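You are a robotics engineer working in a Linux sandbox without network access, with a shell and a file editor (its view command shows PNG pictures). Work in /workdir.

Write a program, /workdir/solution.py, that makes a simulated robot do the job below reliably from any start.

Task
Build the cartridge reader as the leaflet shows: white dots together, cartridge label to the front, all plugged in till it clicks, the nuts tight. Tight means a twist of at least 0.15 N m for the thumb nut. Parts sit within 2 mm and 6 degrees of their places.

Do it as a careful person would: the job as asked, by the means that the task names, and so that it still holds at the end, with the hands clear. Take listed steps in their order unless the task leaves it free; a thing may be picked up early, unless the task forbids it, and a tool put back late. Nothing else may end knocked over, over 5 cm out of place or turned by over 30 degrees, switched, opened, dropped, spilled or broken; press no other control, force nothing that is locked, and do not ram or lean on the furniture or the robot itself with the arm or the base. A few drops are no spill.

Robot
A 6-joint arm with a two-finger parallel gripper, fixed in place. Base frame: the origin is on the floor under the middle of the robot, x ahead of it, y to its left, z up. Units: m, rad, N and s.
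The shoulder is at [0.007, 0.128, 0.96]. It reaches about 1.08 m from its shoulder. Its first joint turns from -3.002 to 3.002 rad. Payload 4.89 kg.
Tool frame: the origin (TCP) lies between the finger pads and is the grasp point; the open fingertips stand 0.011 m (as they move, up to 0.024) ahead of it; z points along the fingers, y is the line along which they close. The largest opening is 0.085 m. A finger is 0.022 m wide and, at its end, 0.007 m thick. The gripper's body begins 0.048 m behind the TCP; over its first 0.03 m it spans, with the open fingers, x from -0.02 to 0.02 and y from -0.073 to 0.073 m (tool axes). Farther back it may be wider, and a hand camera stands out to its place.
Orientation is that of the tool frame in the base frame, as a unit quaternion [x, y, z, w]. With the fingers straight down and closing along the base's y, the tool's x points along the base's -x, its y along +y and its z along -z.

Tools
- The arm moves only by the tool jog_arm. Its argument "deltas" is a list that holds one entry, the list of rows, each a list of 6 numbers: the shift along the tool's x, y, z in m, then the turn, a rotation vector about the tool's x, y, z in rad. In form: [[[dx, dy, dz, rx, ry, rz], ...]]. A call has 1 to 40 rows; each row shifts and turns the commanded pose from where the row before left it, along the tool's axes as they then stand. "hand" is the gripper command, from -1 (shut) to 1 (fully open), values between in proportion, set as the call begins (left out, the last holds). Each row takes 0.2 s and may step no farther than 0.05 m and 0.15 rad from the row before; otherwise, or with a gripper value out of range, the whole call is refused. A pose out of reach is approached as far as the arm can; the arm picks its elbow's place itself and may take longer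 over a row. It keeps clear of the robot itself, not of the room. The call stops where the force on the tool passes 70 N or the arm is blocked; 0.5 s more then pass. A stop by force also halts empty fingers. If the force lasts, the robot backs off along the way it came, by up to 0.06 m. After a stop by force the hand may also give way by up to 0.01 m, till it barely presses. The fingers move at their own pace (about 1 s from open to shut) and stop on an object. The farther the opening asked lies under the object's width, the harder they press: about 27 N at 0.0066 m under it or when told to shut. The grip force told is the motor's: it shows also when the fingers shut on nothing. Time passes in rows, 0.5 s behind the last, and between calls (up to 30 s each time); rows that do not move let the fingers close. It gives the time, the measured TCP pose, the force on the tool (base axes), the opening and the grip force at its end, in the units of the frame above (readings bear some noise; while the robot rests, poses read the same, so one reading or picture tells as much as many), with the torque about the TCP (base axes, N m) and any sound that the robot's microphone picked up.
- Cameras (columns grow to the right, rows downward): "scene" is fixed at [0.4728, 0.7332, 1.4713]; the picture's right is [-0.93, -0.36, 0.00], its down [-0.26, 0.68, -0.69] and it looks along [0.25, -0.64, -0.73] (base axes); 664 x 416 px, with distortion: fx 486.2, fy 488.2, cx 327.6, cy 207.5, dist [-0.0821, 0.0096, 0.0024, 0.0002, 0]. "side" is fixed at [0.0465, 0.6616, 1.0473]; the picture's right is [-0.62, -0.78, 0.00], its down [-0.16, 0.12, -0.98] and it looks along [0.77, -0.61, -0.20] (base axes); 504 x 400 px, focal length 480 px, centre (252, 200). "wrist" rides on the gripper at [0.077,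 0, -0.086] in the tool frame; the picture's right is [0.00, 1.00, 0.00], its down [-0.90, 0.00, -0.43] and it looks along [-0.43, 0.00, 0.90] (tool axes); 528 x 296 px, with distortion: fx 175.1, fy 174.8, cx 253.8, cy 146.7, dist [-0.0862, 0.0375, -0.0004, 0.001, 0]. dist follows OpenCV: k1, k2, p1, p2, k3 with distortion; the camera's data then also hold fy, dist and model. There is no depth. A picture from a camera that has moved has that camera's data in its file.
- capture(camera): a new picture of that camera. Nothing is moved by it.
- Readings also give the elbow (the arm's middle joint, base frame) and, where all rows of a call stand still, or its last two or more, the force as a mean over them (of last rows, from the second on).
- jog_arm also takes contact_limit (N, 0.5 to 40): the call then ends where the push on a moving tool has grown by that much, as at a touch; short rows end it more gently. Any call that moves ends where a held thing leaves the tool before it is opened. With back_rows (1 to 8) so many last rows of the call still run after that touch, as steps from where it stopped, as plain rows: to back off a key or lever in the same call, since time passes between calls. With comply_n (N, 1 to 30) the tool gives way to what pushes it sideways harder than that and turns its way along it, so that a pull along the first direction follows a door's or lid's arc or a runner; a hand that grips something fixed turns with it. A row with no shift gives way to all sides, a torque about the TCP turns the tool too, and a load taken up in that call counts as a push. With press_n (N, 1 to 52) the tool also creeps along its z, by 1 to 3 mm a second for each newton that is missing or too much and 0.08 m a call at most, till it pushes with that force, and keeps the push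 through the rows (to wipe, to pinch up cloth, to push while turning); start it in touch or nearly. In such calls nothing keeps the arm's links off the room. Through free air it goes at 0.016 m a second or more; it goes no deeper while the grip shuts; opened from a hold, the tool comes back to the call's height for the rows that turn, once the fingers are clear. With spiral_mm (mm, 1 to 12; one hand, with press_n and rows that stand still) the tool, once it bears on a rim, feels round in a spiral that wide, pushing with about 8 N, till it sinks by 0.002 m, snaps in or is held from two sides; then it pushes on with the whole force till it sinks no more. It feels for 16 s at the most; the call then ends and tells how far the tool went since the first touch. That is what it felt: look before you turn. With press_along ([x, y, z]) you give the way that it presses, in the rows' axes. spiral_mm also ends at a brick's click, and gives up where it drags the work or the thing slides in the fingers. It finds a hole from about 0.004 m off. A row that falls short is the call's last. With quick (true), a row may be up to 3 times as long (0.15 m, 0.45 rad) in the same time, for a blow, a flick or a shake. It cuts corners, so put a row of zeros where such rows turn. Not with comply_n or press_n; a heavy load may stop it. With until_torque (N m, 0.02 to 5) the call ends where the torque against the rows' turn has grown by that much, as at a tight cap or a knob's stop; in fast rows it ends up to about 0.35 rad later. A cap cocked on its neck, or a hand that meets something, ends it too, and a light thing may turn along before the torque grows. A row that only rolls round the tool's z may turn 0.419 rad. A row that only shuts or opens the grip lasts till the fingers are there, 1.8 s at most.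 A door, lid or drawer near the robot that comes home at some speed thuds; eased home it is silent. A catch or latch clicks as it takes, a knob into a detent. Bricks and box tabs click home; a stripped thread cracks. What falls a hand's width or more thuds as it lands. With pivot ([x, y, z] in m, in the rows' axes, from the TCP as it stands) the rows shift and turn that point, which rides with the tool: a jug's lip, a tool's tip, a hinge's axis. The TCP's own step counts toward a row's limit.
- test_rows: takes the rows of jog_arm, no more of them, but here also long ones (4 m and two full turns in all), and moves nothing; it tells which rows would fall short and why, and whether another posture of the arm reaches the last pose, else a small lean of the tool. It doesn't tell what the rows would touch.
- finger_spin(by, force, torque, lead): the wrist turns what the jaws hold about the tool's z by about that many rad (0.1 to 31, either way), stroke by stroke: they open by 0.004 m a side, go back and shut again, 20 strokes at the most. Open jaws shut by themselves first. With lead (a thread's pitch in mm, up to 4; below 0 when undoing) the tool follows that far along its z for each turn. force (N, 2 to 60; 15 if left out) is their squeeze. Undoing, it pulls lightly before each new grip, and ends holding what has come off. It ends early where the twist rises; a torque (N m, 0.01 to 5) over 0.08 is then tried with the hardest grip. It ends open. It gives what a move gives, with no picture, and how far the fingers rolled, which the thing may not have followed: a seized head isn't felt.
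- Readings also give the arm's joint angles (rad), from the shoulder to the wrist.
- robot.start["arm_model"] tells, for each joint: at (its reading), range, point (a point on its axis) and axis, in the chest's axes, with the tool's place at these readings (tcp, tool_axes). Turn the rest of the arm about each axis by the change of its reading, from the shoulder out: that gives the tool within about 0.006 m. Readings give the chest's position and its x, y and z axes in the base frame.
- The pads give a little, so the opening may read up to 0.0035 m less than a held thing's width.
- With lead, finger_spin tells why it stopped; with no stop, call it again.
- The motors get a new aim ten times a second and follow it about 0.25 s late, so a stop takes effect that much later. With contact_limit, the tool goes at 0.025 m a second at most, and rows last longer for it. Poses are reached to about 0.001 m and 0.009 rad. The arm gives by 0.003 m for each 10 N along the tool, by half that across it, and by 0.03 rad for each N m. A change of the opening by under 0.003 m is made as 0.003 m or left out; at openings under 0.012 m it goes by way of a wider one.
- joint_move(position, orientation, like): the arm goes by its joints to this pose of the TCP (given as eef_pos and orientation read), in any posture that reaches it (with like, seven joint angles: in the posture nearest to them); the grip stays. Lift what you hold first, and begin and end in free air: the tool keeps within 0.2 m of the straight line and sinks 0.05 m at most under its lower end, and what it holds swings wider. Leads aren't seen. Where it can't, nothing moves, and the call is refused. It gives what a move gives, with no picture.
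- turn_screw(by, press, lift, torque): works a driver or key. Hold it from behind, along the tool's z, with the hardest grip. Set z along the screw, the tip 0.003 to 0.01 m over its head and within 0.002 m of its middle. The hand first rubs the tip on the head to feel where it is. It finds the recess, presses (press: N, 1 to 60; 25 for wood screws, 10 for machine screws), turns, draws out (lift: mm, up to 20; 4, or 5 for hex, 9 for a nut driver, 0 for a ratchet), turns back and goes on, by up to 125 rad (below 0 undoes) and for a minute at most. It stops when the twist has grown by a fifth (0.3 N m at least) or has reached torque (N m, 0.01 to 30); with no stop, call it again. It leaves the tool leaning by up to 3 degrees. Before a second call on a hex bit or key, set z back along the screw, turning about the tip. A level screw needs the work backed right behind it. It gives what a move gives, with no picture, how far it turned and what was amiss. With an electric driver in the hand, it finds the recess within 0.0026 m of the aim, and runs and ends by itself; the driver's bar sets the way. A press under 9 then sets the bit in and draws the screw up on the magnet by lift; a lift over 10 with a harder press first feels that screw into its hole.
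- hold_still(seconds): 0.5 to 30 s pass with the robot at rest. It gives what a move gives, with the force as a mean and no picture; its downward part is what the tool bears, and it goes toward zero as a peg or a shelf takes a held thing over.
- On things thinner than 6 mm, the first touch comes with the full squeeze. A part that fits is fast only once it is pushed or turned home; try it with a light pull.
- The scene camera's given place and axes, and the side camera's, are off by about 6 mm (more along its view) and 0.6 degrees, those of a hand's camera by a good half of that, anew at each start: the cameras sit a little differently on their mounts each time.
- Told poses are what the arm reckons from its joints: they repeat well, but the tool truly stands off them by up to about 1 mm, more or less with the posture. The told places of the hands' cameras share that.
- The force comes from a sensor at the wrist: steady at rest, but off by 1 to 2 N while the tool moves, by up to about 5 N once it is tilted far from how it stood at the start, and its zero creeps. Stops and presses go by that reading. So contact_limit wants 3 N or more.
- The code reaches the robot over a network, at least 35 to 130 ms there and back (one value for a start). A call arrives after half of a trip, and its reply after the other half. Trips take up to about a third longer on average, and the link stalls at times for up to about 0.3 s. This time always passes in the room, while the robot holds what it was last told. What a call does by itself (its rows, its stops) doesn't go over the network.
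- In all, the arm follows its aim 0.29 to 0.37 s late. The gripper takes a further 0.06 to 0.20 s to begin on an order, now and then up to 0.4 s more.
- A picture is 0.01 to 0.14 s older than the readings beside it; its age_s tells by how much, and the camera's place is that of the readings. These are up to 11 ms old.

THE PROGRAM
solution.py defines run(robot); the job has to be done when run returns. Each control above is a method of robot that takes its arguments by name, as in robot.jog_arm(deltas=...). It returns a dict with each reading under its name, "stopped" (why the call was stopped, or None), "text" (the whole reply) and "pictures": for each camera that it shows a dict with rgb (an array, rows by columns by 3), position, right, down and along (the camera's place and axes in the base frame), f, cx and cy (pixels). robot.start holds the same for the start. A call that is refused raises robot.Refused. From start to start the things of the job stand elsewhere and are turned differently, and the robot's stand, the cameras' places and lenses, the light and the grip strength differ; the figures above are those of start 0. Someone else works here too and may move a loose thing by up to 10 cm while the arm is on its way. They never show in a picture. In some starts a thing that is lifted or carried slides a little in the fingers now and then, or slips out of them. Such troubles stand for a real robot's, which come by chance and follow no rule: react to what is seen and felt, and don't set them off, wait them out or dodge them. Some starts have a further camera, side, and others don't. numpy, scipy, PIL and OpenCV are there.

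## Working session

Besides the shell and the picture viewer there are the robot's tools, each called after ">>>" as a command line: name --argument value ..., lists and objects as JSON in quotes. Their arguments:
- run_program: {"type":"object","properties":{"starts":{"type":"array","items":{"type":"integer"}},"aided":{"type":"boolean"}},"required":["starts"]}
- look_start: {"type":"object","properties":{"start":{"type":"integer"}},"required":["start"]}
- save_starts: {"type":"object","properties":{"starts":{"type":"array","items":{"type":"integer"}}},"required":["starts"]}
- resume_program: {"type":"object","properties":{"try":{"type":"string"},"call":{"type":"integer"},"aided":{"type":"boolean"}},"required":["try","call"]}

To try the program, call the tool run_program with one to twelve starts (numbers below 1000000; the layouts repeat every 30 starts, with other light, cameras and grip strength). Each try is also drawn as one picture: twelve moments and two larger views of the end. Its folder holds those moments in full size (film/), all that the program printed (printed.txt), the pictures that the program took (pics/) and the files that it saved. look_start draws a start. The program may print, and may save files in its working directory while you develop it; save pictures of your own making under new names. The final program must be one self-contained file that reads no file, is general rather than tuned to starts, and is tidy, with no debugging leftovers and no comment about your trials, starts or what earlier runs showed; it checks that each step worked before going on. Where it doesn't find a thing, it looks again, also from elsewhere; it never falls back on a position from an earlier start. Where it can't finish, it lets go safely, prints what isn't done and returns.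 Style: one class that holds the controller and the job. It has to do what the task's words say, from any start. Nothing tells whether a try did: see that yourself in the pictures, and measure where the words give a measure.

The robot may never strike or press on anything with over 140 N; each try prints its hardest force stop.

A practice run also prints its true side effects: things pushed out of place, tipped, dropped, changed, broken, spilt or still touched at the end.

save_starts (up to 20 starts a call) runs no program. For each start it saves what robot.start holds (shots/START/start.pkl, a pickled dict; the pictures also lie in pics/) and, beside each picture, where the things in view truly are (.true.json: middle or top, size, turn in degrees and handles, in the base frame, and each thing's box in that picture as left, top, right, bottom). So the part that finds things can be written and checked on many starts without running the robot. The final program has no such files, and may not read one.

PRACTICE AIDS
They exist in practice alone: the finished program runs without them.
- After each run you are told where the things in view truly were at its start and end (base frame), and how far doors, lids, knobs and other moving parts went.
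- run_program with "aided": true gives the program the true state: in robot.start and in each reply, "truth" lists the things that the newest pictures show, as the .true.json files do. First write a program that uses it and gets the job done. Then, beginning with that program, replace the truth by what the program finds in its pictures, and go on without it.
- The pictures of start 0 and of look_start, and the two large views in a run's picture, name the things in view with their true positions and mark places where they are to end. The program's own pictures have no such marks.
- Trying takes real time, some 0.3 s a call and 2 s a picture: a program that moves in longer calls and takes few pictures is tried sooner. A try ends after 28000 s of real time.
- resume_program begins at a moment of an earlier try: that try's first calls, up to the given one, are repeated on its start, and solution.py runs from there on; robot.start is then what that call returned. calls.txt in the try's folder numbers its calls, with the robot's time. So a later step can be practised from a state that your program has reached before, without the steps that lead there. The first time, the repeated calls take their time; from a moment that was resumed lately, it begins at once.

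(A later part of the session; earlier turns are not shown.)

```bash
cd /workdir && sed -n 520,860p main.py
```

```text
def adjust(marks, pose, slack, eye_slack=None):
    """The pose that fits a part's marks, the camera's corrections if they may vary too, and the miss in pixels."""
    eye = marks[0][0].eye

    def corrections(x):
        return eye if eye_slack is None else x[6:] * eye_slack

    def misses(x):
        part = nudged(pose, x[:6] * slack)
        return np.concatenate([project(view, carry(part, point), corrections(x)) - pixel
                               for view, point, pixel in marks] + [.15 * x])

    start = np.zeros(6) if eye_slack is None else np.r_[np.zeros(6), eye / eye_slack]
    best = least_squares(misses, start, loss='soft_l1', f_scale=.3)
    return nudged(pose, best.x[:6] * slack), corrections(best.x), np.sqrt(np.mean(best.fun[:2 * len(marks)] ** 2))


def read_dot(views, kind, pose, slack):
    """The exact pose of a chip or module by its white dot, or None where that doesn't show."""
    point = next(np.r_[outline.mean(0), high] for outline, _, high, name in MODELS[kind] if name == 'white')
    marks = [(view, point, spot_mark(view, pose, point, 2.2, 0, 3.4)) for view in views]
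    marks = [mark for mark in marks if mark[2] is not None]
    if len(marks) < .7 * len(views):
        return None
    pose, _, miss = adjust(marks, pose, np.array(slack))
    return pose if miss < .6 else None


def rim_ridge(view, kind, lines):
    """How clearly the rim crosses each inner point of lines that run outward, and which lines show it at all."""
    red, green, _ = cv2.split(sample(view, view.rgb, lines, cv2.INTER_CUBIC))
    if kind == 'cover':
        ridge = red[:, 8:-8] - np.maximum(red[:, :-16], red[:, 16:])
    else:
        purple = np.cumsum(np.clip(red - green, -70, 15), 1)
        ridge = (2 * purple[:, 8:-8] - purple[:, :-16] - purple[:, 16:]) / 8
    free = sample(view, view.free, lines, cv2.INTER_NEAREST)
    ridge = ridge * free[:, :-16] * free[:, 16:]
    return ridge, np.flatnonzero(free[:, len(free.T) // 2] & (ridge.max(1) > 15))


def read_rim(views, kind, start, slack, widest=14):
    """The exact pose of a plate by its rim, a bright line on the cover and an edge of colour on the board, or None."""
    outward = np.repeat([[1., 0, 0], [-1, 0, 0], [0, 1, 0], [0, -1, 0]], 12, 0)
    along = outward[:, [1, 0, 2]] * np.tile(np.linspace(-.8, .8, 12), 4)[:, None]
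    half, middle = RIMS[kind]
    rim = (outward + along) * half + middle
    pose, change = start, np.zeros(6)
    for reach in np.geomspace(widest, 2, 4):
        lines = carry(pose, rim[:, None] + outward[:, None] * np.arange(-reach - 2, reach + 2.1, .25)[:, None])
        hits = []
        for view in views:
            ridge, seen = rim_ridge(view, kind, lines)
            camera = nudged(view.told, view.eye)[:3, 3]
            hits += [(camera, lines[k, 8 + ridge[k].argmax()], rim[k], outward[k]) for k in seen]
        if len(hits) < 6 * len(views):
            return None
        cameras, points, rims, normals = np.swapaxes(hits, 0, 1)

        def misses(x):
            near, far = seen_from(nudged(start, x * slack), [cameras, points])
            met = near + (far - near) * ((rims - near) / (far - near))[:, 2:]
            return np.r_[((met - rims) * normals).sum(1), .3 * x]

        best = least_squares(misses, change, loss='cauchy', f_scale=reach / 7)
        pose, change = nudged(start, best.x * slack), best.x
    agreeing = np.abs(normals[np.abs(best.fun[:-6]) < .6, :2]).sum(0)
    return pose if agreeing.min() >= 6 * len(views) else None


# Measuring things by fitting their models

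def patches_of(views, solids, pose):
    """The parts of the views around a model, with each pixel's place in an ideal camera."""
    patches = []
    for view in views:
        pixels = project(view, carry(pose, corners(*solids)))
        left, top = np.maximum(pixels.min(0) - 8, 0).astype(int)
        right, bottom = np.minimum(pixels.max(0) + 9, view.free.shape[::-1]).astype(int)
        if min(right - left, bottom - top) < 12:
            continue
        focal, centre = view.focal * (1 + view.eye[8] / 100), view.centre + view.eye[6:8]
        lens = np.array([[focal[0], 0, centre[0]], [0, focal[1], centre[1]], [0, 0, 1]])
        raw = np.mgrid[top:bottom, left:right][::-1].reshape(2, -1).T.astype(np.float32)
        ideal = cv2.undistortPoints(raw[:, None], lens, view.dist)[:, 0] * focal[0]
        patches.append(SimpleNamespace(
            rgb=view.rgb[top:bottom, left:right].transpose(2, 0, 1).copy(), free=view.free[top:bottom, left:right],
            grid=np.float32([*ideal.T, np.ones(len(ideal))]), focal=focal[0], camera=nudged(view.told, view.eye)))
    return patches


def coverage(grid, polygons):
    """How much of each pixel lies inside all of the convex polygons."""
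    lines = []
    for polygon in polygons:
        hull = cv2.convexHull(polygon.astype(np.float32))[:, 0]
        edge = np.roll(hull, -1, 0) - hull
        normal = edge[:, ::-1] * np.float32([-1, 1]) / (np.hypot(*edge.T)[:, None] + 1e-9)
        lines.append(np.c_[normal, -(normal * hull).sum(1)])
    return np.clip((np.concatenate(lines) @ grid).min(0) + .5, 0, 1)


def render(patch, solids, pose):
    """Each pixel's share of the background and of each solid's side and end."""
    local = np.linalg.inv(patch.camera) @ pose
    height = np.linalg.inv(local)[2, 3]
    shares = np.zeros((1 + 2 * len(solids), patch.free.size), np.float32)
    shares[0] = 1
    for k, solid in enumerate(solids):
        low, high = solid[1:3]
        points = carry(local, corners(solid))
        bottom, top = np.split(points[:, :2] / points[:, 2:] * patch.focal, 2)
        if high > low:
            layers = [[np.r_[bottom, top]], [top] if height > high else [bottom] if height < low else []]
        elif height < low:
            layers = []
        else:
            layers = [[bottom], [bottom, top]] if high < low else [[], [top]]
        for index, polygons in enumerate(layers, 1 + 2 * k):
            if polygons:
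                cover = coverage(patch.grid, polygons)
                shares[:index] *= 1 - cover
                shares[index] = cover
    return shares.reshape(-1, *patch.free.shape)


def smooth(images, sigma):
    return np.array([blurred(image, sigma) for image in images])


def paint(patch, image, shares):
    """The colours, slowly varying over each face, that explain the image best."""
    flat, free = shares.reshape(len(shares), -1), patch.free.ravel()
    pixels = image.reshape(3, -1).T
    colours = np.linalg.solve((flat * free) @ flat.T + .1 * np.eye(len(flat)),
                              (flat * free) @ pixels + .1 * pixels.mean(0)).astype(np.float32)
    rest = image - (colours.T @ flat).reshape(image.shape)
    fields = np.broadcast_to(colours[:, :, None, None], (len(flat), *image.shape)).copy()
    for field, face in zip(fields, shares):
        pure = np.float32(face > .93) * patch.free
        if pure.sum() > 30:
            local = smooth([*(rest * pure), pure], 2.5)
            field += local[:3] / (local[3] + .01)
    return fields


def fit(patches, solids, start, slack, blurs=(1.5, 1.5, 1, 1, .5, .5, 0, 0, 0, 0)):
    """The pose near start in which the model explains the patches best, and the misfit that is left.

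    slack tells how far each of the pose's six figures is expected to be off.
    """
    slack = np.array(slack, float)
    size = max(np.abs(solid[0]).max() for solid in solids)
    probes = np.diag([.2] * 3 + [10 / size] * 3)[slack > 0]
    pose, misfit = start, 0
    for blur in blurs:
        sigma = np.hypot(.7, blur)
        stiffness = np.diag(slack[slack > 0] ** -2.)
        pull = -stiffness @ step_between(start, pose)[slack > 0]
        misfit = 0
        for patch in patches:
            image = smooth(patch.rgb, blur) if blur else patch.rgb
            sharp = render(patch, solids, pose)
            shares = smooth(sharp, sigma)
            fields = paint(patch, image, shares)
            rest = image - np.einsum('kij,kcij->cij', shares, fields)
            changes = [render(patch, solids, nudged(pose, probe)) - sharp for probe in probes]
            slopes = np.array([smooth(np.einsum('kij,kcij->cij', change, fields), sigma).ravel() / probe.sum()
                               for change, probe in zip(changes, probes)])
            squares = (rest ** 2).sum(0)
            weights = np.tile((patch.free / (squares + 30 ** 2)).ravel(), 3) / sigma ** 2
            stiffness += (slopes * weights) @ slopes.T
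            pull += (slopes * weights) @ rest.ravel()
            misfit += (patch.free * np.log1p(squares / 30 ** 2)).sum()
        step = np.zeros(6)
        step[slack > 0] = 1.4 * np.linalg.solve(stiffness, pull)
        pose = nudged(pose, step)
    return SimpleNamespace(pose=pose, misfit=misfit)


def refine(views, solids, start, *options):
    """The pose near start in which the model explains the views best."""
    return fit(patches_of(views, solids, start), solids, start, *options).pose


class Unfinished(Exception):
    """The job can't go on."""


class Setback(Exception):
    """The part at hand has to be fetched anew."""


class Builder:
    """Moves the arm, finds the parts with the hand camera and builds the cartridge reader."""

    def __init__(self, robot):
        self.robot, self.reply = robot, robot.start
        # The commanded pose, whether a touch has left it uncertain, and the part in the fingers.
        self.aim, self.adrift, self.held = self.tool, True, None
        # The hand camera's corrections: of its pose and lens, of its colours, and of its told place.
        self.eye, self.gains, self.gaps = np.zeros(9), np.ones(3, np.float32), []
        # The latest four views, those of the work as last accepted, and those of the whole bench.
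        self.views, self.record, self.overview, self.surveys = [], [], [], 0
        # What stands where, the sightings that were followed up, and the steps that are done.
        self.base, self.mat, self.standing, self.struck_off, self.done = None, None, {}, [], []
        self.headroom = 0
        self.begin_step()

    def begin_step(self):
        # Where the part was taken and where it was last known to be, and the grips that failed.
        self.home, self.lost, self.bumps = None, None, []
        # What the robot has told and heard, and how often the part has slid or was gripped again in its seat.
        self.told, self.tight, self.slides, self.regrips = '', False, 0, 0

    def note(self, *what):
        pass

    # The arm

    @property
    def tool(self):
        pose = frame(np.array(self.reply['eef_pos']) * 1000)
        pose[:3, :3] = Rotation.from_quat(self.reply['orientation']).as_matrix()
        return pose

    @property
    def opening(self):
        return self.reply['width'] * 1000

    @property
    def push(self):
        return self.reply['ft_force'][2]

    def height_over(self, goal):
        return self.tool[2, 3] - goal[2, 3]

    def call(self, control, **arguments):
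        """Runs one of the robot's controls and watches the held part. Tells whether the call ran to its end."""
        self.reply = getattr(self.robot, control)(**arguments)
        self.told += self.reply['text']
        if self.reply['stopped'] or 'out of reach' in self.reply['text'] or {'press_n', 'lead'} & set(arguments):
            self.aim, self.adrift = self.tool, True
        if self.held and (self.opening < self.held.width - 5 or 'left the tool' in self.reply['text']):
            self.headroom = HEADROOM.get(self.held.kind, 0)
            self.aim, self.adrift, self.lost = self.tool, True, (self.tool @ self.held.pose)[:3, 3]
            raise Setback('it slipped out of the fingers')
        return not self.reply['stopped']

    def move(self, goal, stride=45, opening=None, **options):
        """Goes straight to the goal, turning the wrist within its range. Tells whether it got there."""
        ends = np.array([self.aim, goal])
        headings = [swing(pose[:3, 3]) + twist(pose) for pose in ends]
        leans = Rotation.from_matrix([(pose @ hand_pose(0, turn).T)[:3, :3] for turn, pose in zip(headings, ends)])
        way, lean = np.linalg.norm(ends[1, :3, 3] - ends[0, :3, 3]), np.degrees((leans[0].inv() * leans[1]).magnitude())
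        rolls_only = way + lean + 180 - tilt_of(goal) < 1e-4
        count = int(max(way / stride, (np.ptp(headings) + lean) / (23 if rolls_only else 8))) + 1
        poses = []
        for along in np.linspace(0, 1, count + 1):
            pose = frame([1 - along, along] @ ends[:, :3, 3])
            pose[:3, :3] = Slerp([0, 1], leans)(along).as_matrix()
            poses.append(pose @ hand_pose(0, np.interp(along, [0, 1], headings)))
        units = np.repeat([1e-3, np.pi / 180], 3)
        rows = [(step_between(a, b) * units).round(7).tolist() for a, b in zip(poses, poses[1:])] + [[0.] * 6]
        if opening is not None:
            options['hand'] = opening / 42.5 - 1
        self.aim = goal
        return all(self.call('jog_arm', deltas=[rows[k:k + 38]], **options) for k in range(0, len(rows), 38))

    def settle(self, goal):
        """Goes to a pose close by in free air, exactly, also where a touch has left the aim uncertain."""
        if np.abs(step_between(self.aim, goal)).max() > .01:
            self.move(goal)
        if self.adrift or np.abs(step_between(goal, self.tool)).max() > 1.2:
            self.adrift = False
            try:
                self.call('joint_move', position=(goal[:3, 3] / 1000).tolist(), like=self.reply['joint angles'],
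                          orientation=Rotation.from_matrix(goal[:3, :3]).as_quat().tolist())
            except self.robot.Refused:
                self.adrift = True

    def travel(self, goal, opening=None):
        """Goes to a pose by a way on which the fingers and what they hold clear the studs."""
        hanging = 24 if self.opening < 80 or (opening or 85) < 80 else 12
        for pose in (self.aim, goal) if self.held else ():
            hanging = max(hanging, pose[2, 3] - body(self.held.kind, pose @ self.held.pose)[:, 2].min())
        level = (BENCH if self.base is None else self.base[2, 3]) + 70 + hanging + self.headroom
        if apart(self.aim, goal) > 3 or abs(wrap(yaw_of(goal) - yaw_of(self.aim))) > 5:
            if self.aim[2, 3] < level - .1:
                self.move(shifted(self.aim, UP * (level - self.aim[2, 3])), 30)
            self.move(shifted(goal, UP * max(level - goal[2, 3], 0)), opening=opening)
        elif opening is not None:
            self.move(goal, opening=opening)
        self.settle(goal)

    def feel(self, goal, limit=6):
        """Goes gently to the goal or to the first touch. Tells how far short it ends."""
        self.move(goal, 5, contact_limit=limit)
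        self.adrift = True
        return np.linalg.norm(self.tool[:3, 3] - goal[:3, 3])

    def press(self, force, **options):
        """Pushes straight down."""
        down = (-self.aim[2, :3]).tolist()
        if self.call('jog_arm', deltas=[[[0.] * 6] * 8], press_n=force, press_along=down, **options):
            self.aim = shifted(self.aim, UP * -GIVE * self.push)

    def set_opening(self, opening):
        self.call('jog_arm', deltas=[[[0.] * 6]], hand=min(opening, 85) / 42.5 - 1)

    def let_go(self):
        """Eases off, never so far that it pulls, opens a little and draws the fingers back along their length."""
        if self.held:
            held, self.held = self.held, None
            while self.push > 6 and self.height_over(self.aim) > 1:
                self.move(shifted(self.aim, UP * .6 * GIVE * self.push))
            self.set_opening(max(self.opening, held.width) + (14 if held.kind in PLATES else 7))
            self.move(self.aim @ frame(UP * -35), 12)

    # Looking, and finding the work

    def look(self):
        picture = self.robot.capture(camera='wrist')['pictures']['wrist']
        self.gaps.append(np.array(picture['position']) * 1000 - (self.tool @ MOUNT)[:3, 3])
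        return make_view(picture, np.mean(self.gaps, 0), self.opening, self.eye, self.gains)

    def look_from(self, pose):
        """A view with open fingers from a pose, or from as near to it as the arm reaches."""
        while overreach(pose) > 0:
            pose = shifted(pose, -5 * pose[:3, 3] * [1, 1, 0] / np.hypot(*pose[:2, 3]))
        self.travel(pose, None if self.opening > 80 else 85)
        return self.look()

    def look_around(self, place, height=82):
        """Four views of a place, one from each side."""
        above = np.r_[place[:2], self.base[2, 3] + max(height, 82 + self.headroom)]
        turns = [-135, -45, 45, 135][::-1 if twist(self.aim) > 0 else 1]
        self.views = [self.look_from(hand_pose(above, swing(above) + turn)) for turn in turns]
        return self.views

    def look_at_work(self):
```

```bash
cd /workdir && sed -n 860,1230p main.py
```

```text
    def look_at_work(self):
        return self.look_around(self.base[:3, 3], 112)

    def survey(self):
        """Takes pictures of the whole bench; each time from other places."""
        heading, ahead = (0, 25, -25)[self.surveys % 3], 20 * (self.surveys % 2)
        stations = [(x + ahead, y * side, 0) for x, side in ((-160, 1), (-10, -1)) for y in (280, 0, -280)]
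        camera = hand_pose(UP * 156, heading) @ frame((-77, 0, 0))
        self.overview = [self.look_from(self.base @ frame(station) @ camera) for station in stations]
        self.surveys, self.struck_off = self.surveys + 1, []
        self.list_standing()

    def list_standing(self):
        """Notes the tall loose parts, which the fingers have to stay clear of."""
        loose = [kind for kind in ('cover', 'cartridge') if kind not in dict(self.done)]
        self.standing = {kind: pose for kind in loose
                         for pose in self.sightings(self.overview, kind, self.base[:3, 3], (220, 460))[:1]}

    def relief(self, points, least=0):
        """The height of the known things under points; only of those that are at least that wide."""
        things = [('mat', self.mat), ('base', self.base), *self.standing.items()]
        things += [(kind, self.base @ frame(place)) for kind, place in self.done]
        height = np.full(points.shape[:-1], self.mat[2, 3] - 4)
        for kind, pose in things:
            local = seen_from(pose, points)[..., :2]
            for outline, low, high, *_ in MODELS.get(kind, []) + BULK.get(kind, []):
                under = ((local > outline.min(0) - 1.2) & (local < outline.max(0) + 1.2)).all(-1)
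                if np.ptp(outline, axis=0).min() >= least:
                    height = np.where(under, np.maximum(height, pose[2, 3] + max(low, high)), height)
        return height

    def off_work(self, pose):
        """How far beside the base a pose is."""
        return (np.abs(step_between(self.base, pose)[:2]) - [63, 86]).max()

    def find_base(self):
        """Finds the base roughly, from high above the bench."""
        for x, y in ((600, 90), (500, -150), (500, 300), (700, -150), (700, 300)):
            view = self.look_from(hand_pose([x, y, BENCH + 356], 0, -8))
            if min(view.shades['mat'].mean(), view.shades['table'].mean()) < .01:
                continue
            self.gains = self.gains * colour_balance(view)
            for score, pose in search([self.look()], 'base', np.array([x + 130., y, BENCH]), (280, 330))[:1]:
                if score > .65:
                    self.base = frame(pose[:3, 3], wrap(2 * yaw_of(pose)) / 2)
                    return
        raise Unfinished("the base wasn't found")

    def calibrate(self):
        """Works out how the hand camera truly sits, from views of the board's rings."""
        stances = (-60, 40, -30, 107), (0, 10, 0, 150), (60, 40, -30, 107), (90, 15, 0, 87)
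        for _ in range(3):
            rough = self.locate('board')
            place, views = np.r_[rough[:2, 3], BENCH + 9], list(self.views)
            for turn, angle, lean, height in stances:
                pose = hand_pose(place + UP * height, swing(place) + turn, lean)
                camera = (pose @ MOUNT)[:3, 3] - place
                back = frame(yaw=yaw_of(pose))[:3, 0] * camera[2] * np.tan(np.radians(angle))
                views.append(self.look_from(shifted(pose, -back - camera * [1, 1, 0])))
            if self.read_board(views, rough, np.repeat([5, .5, 1], 3)) is not None:
                return
            self.eye[:] = 0
        raise Unfinished("the hand camera couldn't be checked against the board")

    def read_board(self, views, pose, eye_slack=None):
        """The board's exact pose by its rings and dots, or None where they don't agree."""
        for reach in (18, 8, 3, 2):
            marks = [mark for view in (views[:4] if reach > 8 else views) for mark in board_marks(view, pose, reach)]
            if len(marks) < 6:
                return None
            pose, self.eye[:], miss = adjust(marks, pose, np.full(6, 10), eye_slack)
        dots = sum(point[0] in DOTS[:, 0] for _, point, _ in marks)
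        purple = shade_plans(views, ['purple'], pose @ frame(UP * 8.6), (55, 80), 4.).mean()
        return pose if miss < .5 and len(marks) >= 3 * len(views) and dots >= 4 and purple > .2 else None

    def measure_base(self):
        """Finds the bare base exactly, with its yellow strip at the front."""
        for _ in range(3):
            views = self.look_at_work()
            ways = [pose @ frame(yaw=turn) for _, pose in search(views, 'base', self.base[:3, 3], (40, 40))[:1]
                    for turn in (0, 180)]
            strips = [shade_plans(views, ['brass'], pose @ frame((-59, 0, 10)), (8, 30), 1.).mean() for pose in ways]
            if max(strips, default=0) < .2:
                self.find_base()
                continue
            start = ways[np.argmax(strips)]
            self.base = refine(views, MODELS['base'], start, (5, 5, 5, 0, 0, 3), (3, 2, 1, 1, .5, 0, 0))
            if self.track_studs([]):
                self.mat = self.base
                return
        raise Unfinished("the base's studs weren't found")

    def track_studs(self, things):
        """Follows the base by its studs, with these spacers on them. Tells whether they agree."""
        base, found = self.base, []
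        for _ in range(2):
            base = refine(self.views, MODELS['base'], base, (5, 5, 0, 0, 0, 3), (3, 2, 1, .5))
        for stud in STUDS:
            spaced = any(np.allclose(place[:2], stud[:2]) for _, place in things)
            solids = [(disc(13.2), 10, 19.8), (disc(4), 19.8, 55)] if spaced else [(disc(4), 10, 55)]
            found.append(refine(self.views, solids, base @ frame(stud), (2, 2, 0, 0, 0, 0))[:3, 3])
        best = least_squares(lambda x: (carry(base @ frame((*x[:2], 0), x[2]), STUDS) - found).ravel(), np.zeros(3))
        agreed = np.abs(best.fun).max() < 1.2
        self.note('track', 'base', step_between(self.base, base @ frame((*best.x[:2], 0), best.x[2]))[[0, 1, 5]].round(2), np.abs(best.fun).max().round(2))
        if agreed:
            self.base = base @ frame((*best.x[:2], 0), best.x[2])
        return agreed

    def track_base(self, things):
        """Follows the base with these things on it: by the uppermost plate if that is down, else by its studs."""
        plates = [(kind, place) for kind, place in things if kind in PLATES]
        if not plates:
            self.track_studs(things)
            return
        kind, place = plates[-1]
        pose, highest = self.measure(kind, self.base @ frame(place)), place[2] + (22 if kind == 'board' else 10)
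        if pose is not None and pose[2, 3] < self.base[2, 3] + highest and tilt_of(pose) < 6:
            self.note('track', 'base', kind, step_between(self.base @ frame(place), pose).round(2))
            self.base = frame([*carry(pose, np.negative(place))[:2], self.base[2, 3]], yaw_of(pose))

    # Finding the parts

    def upright(self, views, kind, middle, half, least=1.):
        """Where the views show small parts of a kind standing on the bench, the likeliest first."""
        return [pose for score, pose in search(views, kind, np.r_[middle[:2], self.base[2, 3]], half)
                if score > KINDS[kind].score * least and self.off_work(pose) > 0]

    def sightings(self, views, kind, middle, half, least=1.):
        """Where the views show loose parts of a kind, whichever way up."""
        if kind in PLATES or kind == 'cartridge' and not self.upright(views, kind, middle, half, 1.8):
            score, pose = search_outline(views, kind, np.r_[middle[:2], self.base[2, 3]], half)
            if score > (KINDS[kind].score if kind in PLATES else .8):
                return [pose]
        found = [] if kind in PLATES else self.upright(views, kind, middle, half, least)
        if kind in PINS and not found:
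            return [self.lying(views, kind, lump) for lump in self.footprints(views, kind, middle, max(half))]
        return self.on_edge(views, middle, half) if kind == 'cartridge' and not found else found

    def on_edge(self, views, middle, half):
        """Where the views show the cartridge standing on any of its edges, on the mat or on the work."""
        found = [pair for level in (self.base[2, 3], self.relief(self.base[:3, 3], 100))
                 for pair in search(views, 'cartridge_edge', np.r_[middle[:2], level], half, False)]
        score, pose = max(found, key=lambda pair: pair[0], default=(0, self.base))
        self.note('edge', 'cartridge', pose, str(round(score, 2)))
        face = carry(pose, [[(0, y, z) for y in (-12, 0, 12) for z in (15, 25, 35)]])
        sides = [seen_from(pose, view.told[:3, 3])[0] for view in views]
        label = [sample(view, view.rgb[..., 1] - view.rgb[..., 0], face).mean() for view in views]
        return [pose @ frame(yaw=180 * (np.cov(sides, label)[0, 1] > 0))] if score > .3 else []

    def footprints(self, views, kind, middle, half):
        """The patches of ground that something of a kind's length and colour covers, whichever way up it lies."""
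        points, bare = room_map(views, [*middle[:2], self.mat[2, 3] + 3], half, 'ground')
        colour, size = next(solid[3] for solid in MODELS[kind] if solid[3]), size_of(kind)
        found = [lump for lump in lumps(points, (bare == 0) & (self.relief(points) < self.mat[2, 3] + 8))
                 if -9 < lump.length - size[1] < 8 and lump.width < size[0] + (8 if kind in PINS else 48)]
        for lump in found:
            lump.colour = share(views, colour, lump.points)
        return sorted((lump for lump in found if lump.colour.mean() > .15), key=lambda lump: -lump.colour.mean())

    def lying(self, views, kind, lump):
        """The pose of a chip or module by its footprint: upright if its dot shows, else on its back or its side."""
        spot, heading = lump.pose[:3, 3] - UP * 3, yaw_of(lump.pose)
        for turn in (0, 180):
            pose = read_dot(views, kind, frame(spot, heading + turn), (3, 3, 1, 0, 0, 6))
            if pose is not None:
                return pose
        coloured = 4 * lump.colour.sum() / np.prod(size_of(kind)[:2])
        top = np.average(seen_from(lump.pose, lump.points)[:, 0], weights=lump.colour)
        self.note('lump', kind, lump.pose, round(lump.width), round(lump.length), str(round(coloured, 2)), top)
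        return laid(kind, spot, heading + 180 * (top > 0), 180 if coloured > .62 else 90)

    def stray(self, kind):
        """The rough pose of a part that the latest inspection shows fallen on or against the work, or None."""
        if kind in PLATES:
            return None
        top, size = self.relief(self.base[:3, 3], 100), np.sort(size_of(kind))
        seats = [self.base @ frame(place) for name, place in STEPS if name == kind and kind in ROUND]
        maps = [room_map(self.views, [*self.base[:2, 3], top + rise], 130, 'same') for rise in range(6, 27, 2)]
        layers = [list(lumps(points, same == 0)) for points, same in maps]
        for lump in layers[1] if kind == 'cartridge' else ():
            if lump.length > 30 and lump.width < 26 and self.off_work(lump.pose) < 25:
                return frame([*lump.pose[:2, 3], self.base[2, 3] + 6], yaw_of(lump.pose))
        found = [lump for layer in layers for lump in layer if self.off_work(lump.pose) < 0
                 and .7 * size[2] < lump.length < size[2] + 14 and 12 * len(lump.points) > size[0] * size[2]
                 and all(apart(lump.pose, seat) > 7 for seat in seats)]
        if not found and kind not in ROUND:
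            top, beside = self.mat[2, 3], self.footprints(self.views, kind, self.base[:3, 3], 140)
            found = [lump for lump in beside if self.off_work(lump.pose) < 22]
        for lump in layers[3] if kind in PINS and not found else ():
            if len(lump.points) > 35 and -10 < self.off_work(lump.pose) < 25:
                return frame([*lump.pose[:2, 3], top + size[2] / 2], yaw_of(self.base), 0, 80) @ frame(-waist(kind))
        if not found:
            return None
        pose = max(found, key=lambda lump: len(lump.points)).pose
        spot = np.r_[pose[:2, 3], max(top, pose[2, 3] - 10)]
        return laid(kind, spot, yaw_of(pose) + 90, 90) if kind == 'cartridge' else frame(spot, yaw_of(pose))

    def close_in(self, kind, place, least):
        """Follows a sighting till the hand hovers above the part. Tells its rough pose, or None."""
        for _ in range(3):
            found = self.sightings(self.look_around(place), kind, place, (120, 120), least)
            if not found:
                break
            pose = min(found, key=lambda pose: apart(pose, frame(place)))
            if apart(pose, frame(place)) < 20:
                return pose
            place = pose[:3, 3]
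        return None

    def locate(self, kind):
        """Hovers above a loose part of that kind, with four views of it at hand, and tells its rough pose."""
        lost, self.lost = self.lost, None
        for surveys, least in enumerate((1, 1, .7, .5)):
            if surveys:
                self.survey()
            places = [] if lost is None else [self.base[:3, 3] if surveys else lost]
            for pose in self.sightings(self.overview, kind, carry(self.base, [-10, 0, 0]), (220, 460), least):
                if kind in PLATES or all(name != kind or apart(pose, other) > 8 for name, other in self.struck_off):
                    places.append(pose[:3, 3])
            for place in places:
                self.struck_off.append((kind, frame(place)))
                pose = self.close_in(kind, place, least)
                if pose is not None:
                    self.struck_off.append((kind, pose))
                    return pose
        raise Unfinished(f"the {kind} wasn't found")

    def rests(self, kind, pose):
        """The ways in which a part on pins may rest on the known things around a pose."""
        across, along = PINS[kind]
        feet = np.array([(x, y, 0 if abs(x) == across else 3.5)
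                         for x in np.linspace(-across, across, 7) for y in np.linspace(-along, along, 21)])
        level, planes, poses = frame(pose[:3, 3], yaw_of(pose)), np.c_[np.ones(len(feet)), feet[:, :2]], []
        for shift in ((0, 0, 0), (3.5, 0, 0), (-3.5, 0, 0), (0, 3.5, 0), (0, -3.5, 0)):
            ground = self.relief(carry(level, feet + shift)) - feet[:, 2]
            height, *slopes = linprog([1, 0, 0], -planes, -ground, bounds=(None, None)).x
            pitch, roll = np.degrees(np.arctan(slopes)) * [-1, 1]
            rest = frame([*pose[:2, 3], height], yaw_of(pose), pitch, roll)
            if all(np.abs(step_between(other, rest)).max() > 2 for other in poses):
                poses.append(rest)
        return poses

    def measure(self, kind, pose):
        """The exact pose of a part that the latest views show near a pose, or None."""
        if kind == 'board':
            return self.read_board(self.views, pose)
        if kind == 'cover':
            return read_rim(self.views, kind, pose, np.full(6, 5))
        if tilt_of(pose) > 45:
            return pose
        solids, turn = MODELS[kind], 0 if kind in ROUND else 6
        pose = frame([*pose[:2, 3], self.relief(pose[:3, 3], 100)], yaw_of(pose))
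        patches = patches_of(self.views, solids, pose)

        def best(starts, slack=(3, 3, 3, 15, 15, turn), model=solids):
            return min((fit(patches, model, start, slack) for start in starts), key=lambda result: result.misfit)

        if kind in PINS:
            starts = [shifted(rest, -8 * rest[:3, 2] * [1, 1, 0]) for rest in self.rests(kind, pose)]
            return best(starts, (3, 3, .2, 0, 0, turn)).pose
        starts = [shifted(pose, UP * rise) for rise in ((0, 4, 8, 12) if pose[2, 3] > self.mat[2, 3] + 1 else (0,))]
        leaning = [pose @ frame(UP * 9, yaw, 25) @ frame(UP * -9) for yaw in range(0, 360, 90) if kind == 'spacer']
        free = best(starts + leaning)
        self.note('free', kind, free.pose)
        if kind in ROUND:
            middle = carry(pose, UP * KINDS[kind].width / 2)
            lying = best([tipped(kind, middle, yaw, 90) for yaw in range(0, 180, 45)])
            head = best(starts, model=HEADS.get(kind, solids))
            if lying.misfit < 1.1 * min(free.misfit, head.misfit):
                return lying.pose
            if head.misfit < .88 * free.misfit:
                return frame(carry(head.pose, UP * solids[0][2]), 0, 180)
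        uneven = np.ptp(self.relief(lattice(pose, 12, 3))) > 1
        if tilt_of(free.pose) > (7 if uneven else 18):
            return free.pose
        top = UP * solids[-1][1]
        return best([frame(carry(free.pose, top) - top, yaw_of(free.pose))], (3, 3, 1, 0, 0, turn)).pose

    # Taking and putting down

    def failures_at(self, part):
        return sum(apart(bump, part) < 30 for bump in self.bumps)

    def opening_for(self, part, width):
        """How far the fingers open for a part; wider where grips have failed."""
        return min(width + (10, 30, 20)[self.failures_at(part) % 3], 85)

    def clutter_around(self, kind, part):
        """The places near a part where something else covers the ground."""
        points, bare = room_map(self.views, part[:3, 3], 50, 'ground')
        own = np.abs(seen_from(part, points)[..., :2]) < np.abs(MODELS[kind][0][0]).max(0) + 5
        clutter = points[(morphed(bare, cv2.MORPH_CLOSE, 3) == 0) & ~own.all(-1)]
        if tilt_of(part) > 45:
            return clutter[np.linalg.norm(clutter - carry(part, waist(kind)), axis=1) > size_of(kind).max() * .7 + 3]
        return clutter

    def choose_grip(self, kind, part):
        """The grip with most room for the fingers: the part's pose, the tool's, and whether the grip is a plain one."""
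        clutter, options = self.clutter_around(kind, part), []
        for pose, tips in grips(kind, part, yaw_of(self.mat)):
            width = width_of(kind, pose, tips)
            tip, odd = tip_ahead(width), width != size_of(kind)[int(tilt_of(part) > 45)]
            farthest = width_of(kind, pose, tips @ frame(yaw=90)) / 2 + 2 if kind in PINS or width > 50 else 8
            offsets = [offset for offset in (0, 4, -4, 8, -8, 13, -13, 18, -18) if abs(offset) <= farthest]
            for offset, lean in product(offsets, (0, 14, -14, 28, -28) if kind in PINS else (0,)):
                tool = within_reach(tips @ frame((offset, 0, 0), 0, lean) @ frame(UP * -tip), tip)
                sweep = finger_sweep(tool, width, self.opening_for(part, width))
                if kind in PLATES:
                    rise = max(0, KINDS[kind].tips[2] - seen_from(part, sweep)[:, 2].min())
                else:
                    rise = max(0, (self.relief(sweep) + 1.2 - sweep[:, 2]).max())
                low = sweep[sweep[:, 2] < sweep[:, 2].min() + 10]
                gap = np.linalg.norm(low[:, None, :2] - clutter[:, :2], axis=-1).min(initial=6)
                bumped = sum(apart(tool, bump) < 3 and abs(wrap(2 * (yaw_of(tool) - yaw_of(bump)))) < 50
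                             for bump in self.bumps)
                plain = np.allclose(tool @ frame(UP * tip), tips) and rise < 1.5 and not odd
                cost = 1.5 * rise + 2 * (not plain) + 2 * odd + (abs(offset) + abs(lean)) / 10 - gap / 2 + 4 * bumped
                options.append((cost + abs(twist(tool)) / 100, pose, shifted(tool, UP * rise), plain))
        return min(options, key=lambda option: option[0])[1:]

    def close_on(self, kind, part, goal):
        """Brings the open fingers to the goal and shuts them on the part. Tells whether it is as wide as expected."""
        width, above = width_of(kind, part, goal), max(self.base[2, 3] + 94 + self.headroom - goal[2, 3], 30)
        self.travel(goal @ frame(UP * -above), self.opening_for(part, width))
        self.lost = part[:3, 3]
        if self.feel(goal) > 3:
            self.bumps.append(goal)
            self.move(self.aim @ frame(UP * -20))
            self.survey()
            raise Setback('the fingers met something')
        planned = np.linalg.inv(goal) @ part
        reached = step_between(planned, np.linalg.inv(self.tool) @ part)
        self.set_opening(0)
        self.note('gripped', kind, part, round(self.opening, 1), round(width, 1), step_between(part @ hand_pose(KINDS[kind].tips + UP * tip_ahead(width), 90), goal).round(0))
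        expected = abs(self.opening - width) < 3
        self.held = SimpleNamespace(kind=kind, width=width if expected else self.opening, seen=None,
                                    pose=planned @ frame((0, *reached[1:3])))
        if self.opening < 6 or np.abs(self.opening - size_of(kind)).min() > 3.5:
            self.bumps.append(goal)
            raise Setback('the grip missed it')
        if self.home is None or kind not in PLATES:
            self.home = part
        self.lost, self.headroom = None, 0
        return expected

    def grasp(self, kind, part):
        """Takes hold of a part that has just been measured. Tells whether the grip is fit for the next move."""
        part, goal, plain = self.choose_grip(kind, part)
        expected = self.close_on(kind, part, goal)
        if kind in PLATES or tilt_of(part) > 45 or not expected:
            return expected
        self.held.seen = self.see_hold()
        off = np.full(6, np.inf) if self.held.seen is None else step_between(self.held.pose, self.held.seen)
        self.note('first', kind, off[:2].round(1), plain)
        return plain and abs(off[0]) < .9 and abs(off[1]) < 2 and abs(self.opening - self.held.width) < 1.5

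    def see_hold(self):
        """The held part's pose in the tool's frame, as the hand camera sees it, or None."""
        kind, view = self.held.kind, self.look()
        pose = view.tool @ self.held.pose
        if kind in PLATES:
            pose = read_rim([view], kind, pose, np.array([.5, 3, 3, 3, 2 if kind == 'board' else .5, .5]), 8)
            marks = board_marks(view, pose, 3) if kind == 'board' and pose is not None else []
            if marks:
                pose = adjust(marks, pose, np.array([.3, 1, .5, 1, .5, .5]))[0]
        elif kind in PINS:
            pose = read_dot([view], kind, pose, (5, 5, 0, 0, 0, 0))
        else:
            pose = refine([view], MODELS[kind], pose, (0, 2, 0, 0, 0, 0))
        return None if pose is None else np.linalg.inv(view.tool) @ pose
```

```bash
cd /workdir && sed -n 1230,1600p main.py
```

```text
    def lift(self, height):
        """Raises the held part. A plug that takes the board along is pushed down again."""
        kind, start = self.held.kind, self.tool
        seats = [self.base @ frame(place) for name, place in STEPS if name == kind and KINDS[kind].push]
        before = self.look() if any(apart(start @ self.held.pose, seat) < 8 for seat in seats) else None
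        self.move(shifted(start, UP * height), 8)
        if before and came_along(before, self.look(), self.base @ frame(UP * 21.5)):
            self.feel(start)
            self.push_home()
            raise Setback('it is jammed in its socket')

    def free_spot(self, near, front_only=False):
        """A place with room around it for the held part: on the mat, or for a plate, on the table too."""
        half, shade, step = (240, 'ground', 4.5) if self.held.kind in PLATES else (180, 'mat', 1)
        points, bare = room_map(self.views, [*near[:2], self.mat[2, 3]], half, shade)
        points[..., 2] = self.relief(points)
        bare[np.abs(points[..., 2] - self.mat[2, 3]) > step] = 0
        room = cv2.distanceTransform(np.pad(bare, 1), cv2.DIST_L2, 5)[1:-1, 1:-1] * 2
        worth = np.minimum(room, 36 + HEADROOM.get(self.held.kind, 0)) - np.linalg.norm(points - near, axis=-1) / 25
        worth -= np.maximum(np.hypot(points[..., 0] - 60, points[..., 1]) - 860, 0) / 2
        if front_only:
            worth -= np.maximum(seen_from(self.mat, points)[..., 0] + 125, 0) / 2
        return points[np.unravel_index(worth.argmax(), worth.shape)]

    def put_down(self, goal):
        """Sets the held part down gently, with the tool at the goal."""
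        self.travel(shifted(goal, UP * 12))
        self.feel(shifted(goal, UP * -.5), 4)
        self.note('set down', self.held.kind, goal @ self.held.pose)
        self.lost = carry(goal @ self.held.pose, waist(self.held.kind))
        self.let_go()

    def put_back(self):
        self.put_down(self.home @ np.linalg.inv(self.held.pose))

    def put_at(self, spot, tool):
        """Puts the held part down on a spot, with the hand turned like tool."""
        kind, part = self.held.kind, tool @ self.held.pose
        middle = carry(part, RIMS[kind][1] if kind in PLATES else waist(kind))
        lowest = np.r_[body(kind, part), finger_sweep(tool, self.opening, self.opening)][:, 2].min()
        self.put_down(shifted(tool, spot - [*middle[:2], lowest]))

    def relocate(self, lay_over=False):
        """Puts the held part on a free, flat place; if asked so askew that it lies down, with its front up."""
        kind, held, spot = self.held.kind, self.held.pose, self.free_spot(self.tool[:3, 3])
        if lay_over:
            tool = hand_pose(spot, swing(spot) + 90, 30) @ frame(roll=np.copysign(20, held[1, 0]))
        elif tilt_of(self.home) > 45:
            tool = hand_pose(spot, swing(spot))
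        elif kind in ROUND:
            tool = hand_pose(spot, swing(spot), np.clip(np.degrees(np.arctan2(held[0, 2], -held[2, 2])), -15, 15))
        else:
            tool = frame(spot, yaw_of(self.aim @ held)) @ np.linalg.inv(held)
        self.put_at(spot, tool)

    def stand_up(self):
        """Turns the held part from its side or head upright, a quarter at a time, where the hand has room to lean."""
        kind, fallen = self.held.kind, 90 * round(tilt_of(self.home) / 90)
        near = carry(self.mat, [-125, 200, 0])
        self.travel(hand_pose(near + [70, 0, 140], swing(near)))
        self.views = [self.look()]
        spot = self.free_spot(near, True)
        heading = swing(spot) + (150 if swing(spot) > 0 else -150)
        self.put_at(spot, tipped(kind, spot, heading, fallen) @ np.linalg.inv(self.held.pose))
        for tilt in range(fallen, 0, -90):
            part, width = laid(kind, spot, heading, tilt), size_of(kind)[1]
            turn = 90 if kind == 'cartridge' else 70 if tilt == 90 else 80 if kind in ROUND else 93
            beyond = 5 * (kind == 'display' and tilt > 90)
            aside = 4 * (kind in ROUND and tilt == 90) + 2 * (kind in PINS)
            tips = hand_pose(carry(part, waist(kind)), heading, 60 - turn - beyond) @ frame((aside, 0, 3))
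            goal = tips @ frame(UP * -tip_ahead(width))
            rise = max(spot[2] + 1 - finger_sweep(goal, width, width)[:, 2].min(), 0)
            self.close_on(kind, part, shifted(goal, UP * rise))
            self.lift(30)
            self.put_at(spot, hand_pose(spot, heading, 60 + beyond))

    def pluck(self, kind, rough):
        """Moves a part that has fallen awkwardly to the open mat, unless it turns out to lie free."""
        self.lost, views = rough[:3, 3], self.look_around(rough[:3, 3])
        self.note('stray', kind, rough)
        if kind not in PINS or self.off_work(rough) < 0 or not self.sightings(views, kind, self.lost, (45, 45)):
            self.grasp(kind, self.measure(kind, rough) if kind in ROUND else rough)
            self.lift(15)
            self.relocate(lay_over=kind not in ROUND and rough[2, size_of(kind).argmax()] > .7)

    def covered(self, kind, part):
        """Whether the loose cover stands over a part, or so near that grips fail."""
        if kind in PLATES or 'cover' not in self.standing:
            return False
        half, middle = RIMS['cover']
        outside = np.abs(seen_from(self.standing['cover'], body(kind, part)) - middle) - half
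        return outside[:, :2].max(1).min() < 10 * self.failures_at(part)

    def uncover(self, part):
        """Puts the loose cover aside."""
        self.home = None
        self.fetch('cover')
        self.relocate()
        self.survey()
        self.lost = part[:3, 3]

    def fetch(self, kind):
        """Takes a part of that kind so that it sits square in the fingers."""
        for tries in range(8):
            rough = self.locate(kind)
            if self.covered(kind, rough):
                self.uncover(rough)
                continue
            self.standing.pop(kind, None)
            if kind != 'cartridge':
                for pose in self.upright(self.views, 'cartridge', rough[:3, 3], (90, 90))[:1]:
                    self.standing['cartridge'] = pose
            elif tilt_of(rough) < 45 and not self.upright(self.views, kind, rough[:3, 3], (9, 9), .5):
                self.pluck(kind, rough)
                continue
            part = self.measure(kind, rough)
            if part is None:
                self.lost, self.headroom = rough[:3, 3], min(self.headroom + 25, 130)
                continue
            self.note('found', kind, part)
            square = self.grasp(kind, part)
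            self.lift(15)
            rests = [part, *(self.rests(kind, part) if kind in PINS else [])]
            flat = max(map(tilt_of, rests)) < 1 and part[2, 3] < self.mat[2, 3] + 3
            if kind not in PLATES and tilt_of(part) > 45:
                (self.stand_up if square else self.relocate)()
            elif kind in HEADROOM or flat and (square or tries > 2 and self.held.width == KINDS[kind].width):
                return
            else:
                self.relocate()
        raise Setback("it couldn't be taken squarely")

    # Putting in

    def seated(self, seat):
        """The tool's pose with the held part in its seat."""
        if self.held.kind in ROUND:
            unwind = twist(self.aim) if apart(self.aim, seat) > 10 else 0
            seat = frame(seat[:3, 3], yaw_of(self.aim @ self.held.pose) - unwind)
        return seat @ np.linalg.inv(self.held.pose)

    def bring(self, seat):
        """Holds the part just over its seat's mouth and looks how it sits in the fingers."""
        kind, held, goal = self.held.kind, self.held, self.seated(seat)
        if kind in PLATES and apart(self.aim, goal) > 20:
            level = frame(self.base[:3, 3] + UP * 75, yaw_of(self.aim @ held.pose)) @ np.linalg.inv(held.pose)
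            self.travel(shifted(level, (self.base - level)[:3, 3] * [1, 1, 0]))
        self.travel(shifted(goal, UP * (KINDS[kind].depth + 9)))
        seen = self.see_hold()
        self.note('slide', kind, seen is not None and step_between(self.held.pose, seen).round(1))
        if seen is None:
            slid = kind in PLATES
        elif kind in PLATES:
            held.pose, slid = seen, False
        else:
            slid = all(np.abs(step_between(pose, seen)).max() > KINDS[kind].play
                       for pose in (held.pose, held.seen) if pose is not None)
        if slid and self.slides < 3:
            self.slides += 1
            self.put_back()
            raise Setback('it sits askew in the fingers')

    def slide_on(self, goal):
        """Lowers the held part over its stud or studs. Tells whether it is down, or for a nut, down to the thread."""
        kind = self.held.kind
        down, on_top = 6.5 if kind == 'nut' else 3, KINDS[kind].depth - 3.5
        for force in (8, 11, 14, 17):
            self.feel(shifted(goal, -UP), 4)
            self.note('touch', kind, self.height_over(goal))
            if self.height_over(goal) > down:
                self.press(force)
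                self.note('plain', kind, step_between(goal, self.tool).round(1))
            if self.height_over(goal) > on_top:
                self.press(8, spiral_mm=4 if kind in ROUND else 3)
                self.note('spiral', kind, step_between(goal, self.tool).round(1))
            if self.height_over(goal) <= down:
                return True
            if self.height_over(goal) > on_top and force > 8:
                break
            goal = shifted(self.tool, UP * -self.height_over(goal))
        return False

    def plug_in(self, goal):
        """Tries the held part around its seat with light pushes and pushes it home. Tells whether it went in."""
        kind = KINDS[self.held.kind]
        hover = kind.depth + 4
        for across, along in PROBES:
            aim = goal @ frame((along, across, 0))
            self.settle(shifted(aim, UP * hover))
            self.feel(aim, 4)
            touch = self.height_over(goal)
            self.note('touch', self.held.kind, step_between(goal, self.tool).round(1))
            self.press(13)
            self.note('pressed', self.held.kind, step_between(goal, self.tool).round(1))
            if self.clicked() or self.height_over(goal) < max(kind.bite, min(touch, kind.bite + 4) - 2.4):
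                self.push_home()
                return True
            hover = self.height_over(goal) + 4
            self.move(shifted(self.tool, UP * 4))
        return False

    def clicked(self):
        """Whether the plug was heard to snap in, and not to pop out since."""
        return self.told.rfind('snap') > self.told.rfind('pop')

    def push_home(self):
        """Pushes the held plug till it clicks. Tells whether it did."""
        for more in (0, 6, 10):
            if not self.clicked():
                self.press(KINDS[self.held.kind].push + more)
        return self.clicked()

    def insert(self, seat):
        """Puts the held part into its seat, or back where it came from unless it hangs on the studs."""
        kind = KINDS[self.held.kind]
        self.bring(seat)
        goal = self.seated(seat)
        self.settle(shifted(goal, UP * (kind.depth + 4)))
        if not (self.plug_in if kind.push else self.slide_on)(goal):
            if kind.push or self.height_over(goal) > kind.depth - 7:
                self.lift(max(kind.depth + 9 - self.height_over(goal), 10))
                self.put_back()
            raise Setback("it wouldn't go into its place")

    def reseat(self, kind, part, seat):
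        """Takes hold of a part that rests over its seat and brings it home, or else takes it away again."""
        push = KINDS[kind].push
        self.grasp(kind, part)
        self.regrips += 1
        if push and self.clicked():
            self.press(push + 6)
        elif not (self.push_home() if push else self.slide_on(self.seated(seat)) or self.regrips < 3):
            self.lift(KINDS[kind].depth + 9)
            self.relocate()

    def tighten(self):
        """Spins the held nut down till it takes the twist; with a harder squeeze if it should be down by then."""
        self.held = None
        for squeeze in (15, 15, 15, 25, 35, 45):
            if not self.tight:
                self.call('finger_spin', by=31, force=squeeze, lead=.8, torque=TWIST)
                self.tight = 'rose to the torque' in self.reply['text']
        self.move(shifted(self.aim, UP * 35), 12)

    # Checking

    def spot(self, kind, seat):
        """The pose of a part that the latest views show at its seat or just over it, or None."""
        if kind in PLATES:
            return self.measure(kind, seat)
        if kind in PINS:
            poses = [read_dot(self.views, kind, shifted(seat, UP * rise), (5, 5, 5, 0, 0, 0)) for rise in (0, 4)]
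            return next((pose for pose in poses if pose is not None), None)
        found = [pair for rise in (0, 5) for pair in search(self.views, kind, seat[:3, 3] + UP * rise, (8, 8), False)]
        score, pose = max(found, key=lambda pair: pair[0], default=(0, seat))
        outline, _, high, _ = MODELS[kind][0]
        same = share(self.views, 'same', carry(seat, np.c_[.7 * outline, np.full(len(outline), high)])).mean()
        self.note('score', kind, str(round(score, 2)), str(round(same, 2)))
        if score < KINDS[kind].score * .6 or same > .55:
            return None
        solids = [MODELS[kind][0], (disc(4), 9.8, 45)] if kind == 'spacer' else MODELS[kind]
        return refine(self.views, solids, frame(pose[:3, 3], yaw_of(seat)), (3, 3, 3, 0, 0, 0))

    def inspect(self, kind, place):
        """Looks at the work and follows the base. Tells the part's pose if it is at its place or just over it."""
        for view in self.look_at_work():
            if kind == 'cartridge':
                view.shades['same'] = 1 - morphed(np.uint8(view.shades['orange']), cv2.MORPH_CLOSE, 25)
            else:
                view.shades['same'] = unchanged(view, self.record)
        self.track_base(self.done)
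        pose = self.spot(kind, self.base @ frame(place))
        if pose is None:
            return None
        if kind in ('spacer', *PLATES):
            self.track_base([*self.done, (kind, place)])
        off = step_between(self.base @ frame(place), pose)
        self.note('sits', kind, pose, off[[0, 1, 2, 5]].round(1))
        return pose if np.hypot(*off[:2]) < 2.5 and abs(off[5]) < 6 else None

    def standing_off(self, kind, place, pose):
        """How far a part stands over its seat."""
        if pose is None:
            return np.inf
        return abs(pose[2, 3] - self.base[2, 3] - place[2]) + max(tilt_of(pose) - .5, 0) * 2 * (kind in PLATES)

    def accept(self, kind, height):
        """Whether a part is home, by what was heard and felt and by its height over its seat."""
        if KINDS[kind].push:
            return self.clicked() and (self.regrips > 0 or not 1.6 < height < np.inf)
        if kind == 'nut':
            return self.tight and height < 2.5
        return height < 2

    # The job

    def prepare(self):
        """Gets to know the bench, the camera and the bare base."""
        self.find_base()
        self.survey()
        self.calibrate()
        self.measure_base()
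        self.record = self.look_at_work()
        self.list_standing()

    def install(self, kind, place):
        """Puts a part of that kind in its place, makes it fast and checks it."""
        self.begin_step()
        resting, stray, deadline = None, None, self.reply['time'] + PATIENCE
        while self.reply['time'] < deadline:
            self.tight = False
            try:
                if stray is not None and self.failures_at(stray) < 5:
                    self.pluck(kind, stray)
                if resting is None:
                    self.fetch(kind)
                    self.insert(self.base @ frame(place))
                else:
                    self.reseat(kind, resting, self.base @ frame(place))
                if kind == 'nut' and self.held:
                    self.tighten()
            except Setback as setback:
                print(f'Another try at the {kind}: {setback}.')
            self.let_go()
            resting = self.inspect(kind, place)
            if self.accept(kind, self.standing_off(kind, place, resting)):
                self.done.append((kind, place))
                self.record = self.views
                self.note('done', kind, self.base @ frame(place))
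                return
            stray = self.stray(kind) if resting is None else None
            if self.lost is None:
                self.lost = carry(self.base, place)
        raise Unfinished(f"the {kind} couldn't be put in its place")

    def withdraw(self):
        """Puts back what is still held, and clears the work."""
        with suppress(Setback, self.robot.Refused):
            if self.held:
                self.put_back()
        self.let_go()
        self.move(shifted(self.aim, UP * 80))

    def build(self):
        try:
            self.prepare()
            for kind, place in STEPS:
                self.install(kind, place)
            print('The cartridge reader is built.')
        except Exception as trouble:  # Whatever ends the job, the hand has to let go safely.
            print(f'Stopped: {trouble}. Not done:', ', '.join(kind for kind, _ in STEPS[len(self.done):]))
        self.withdraw()


def run(robot):
    Builder(robot).build()
```

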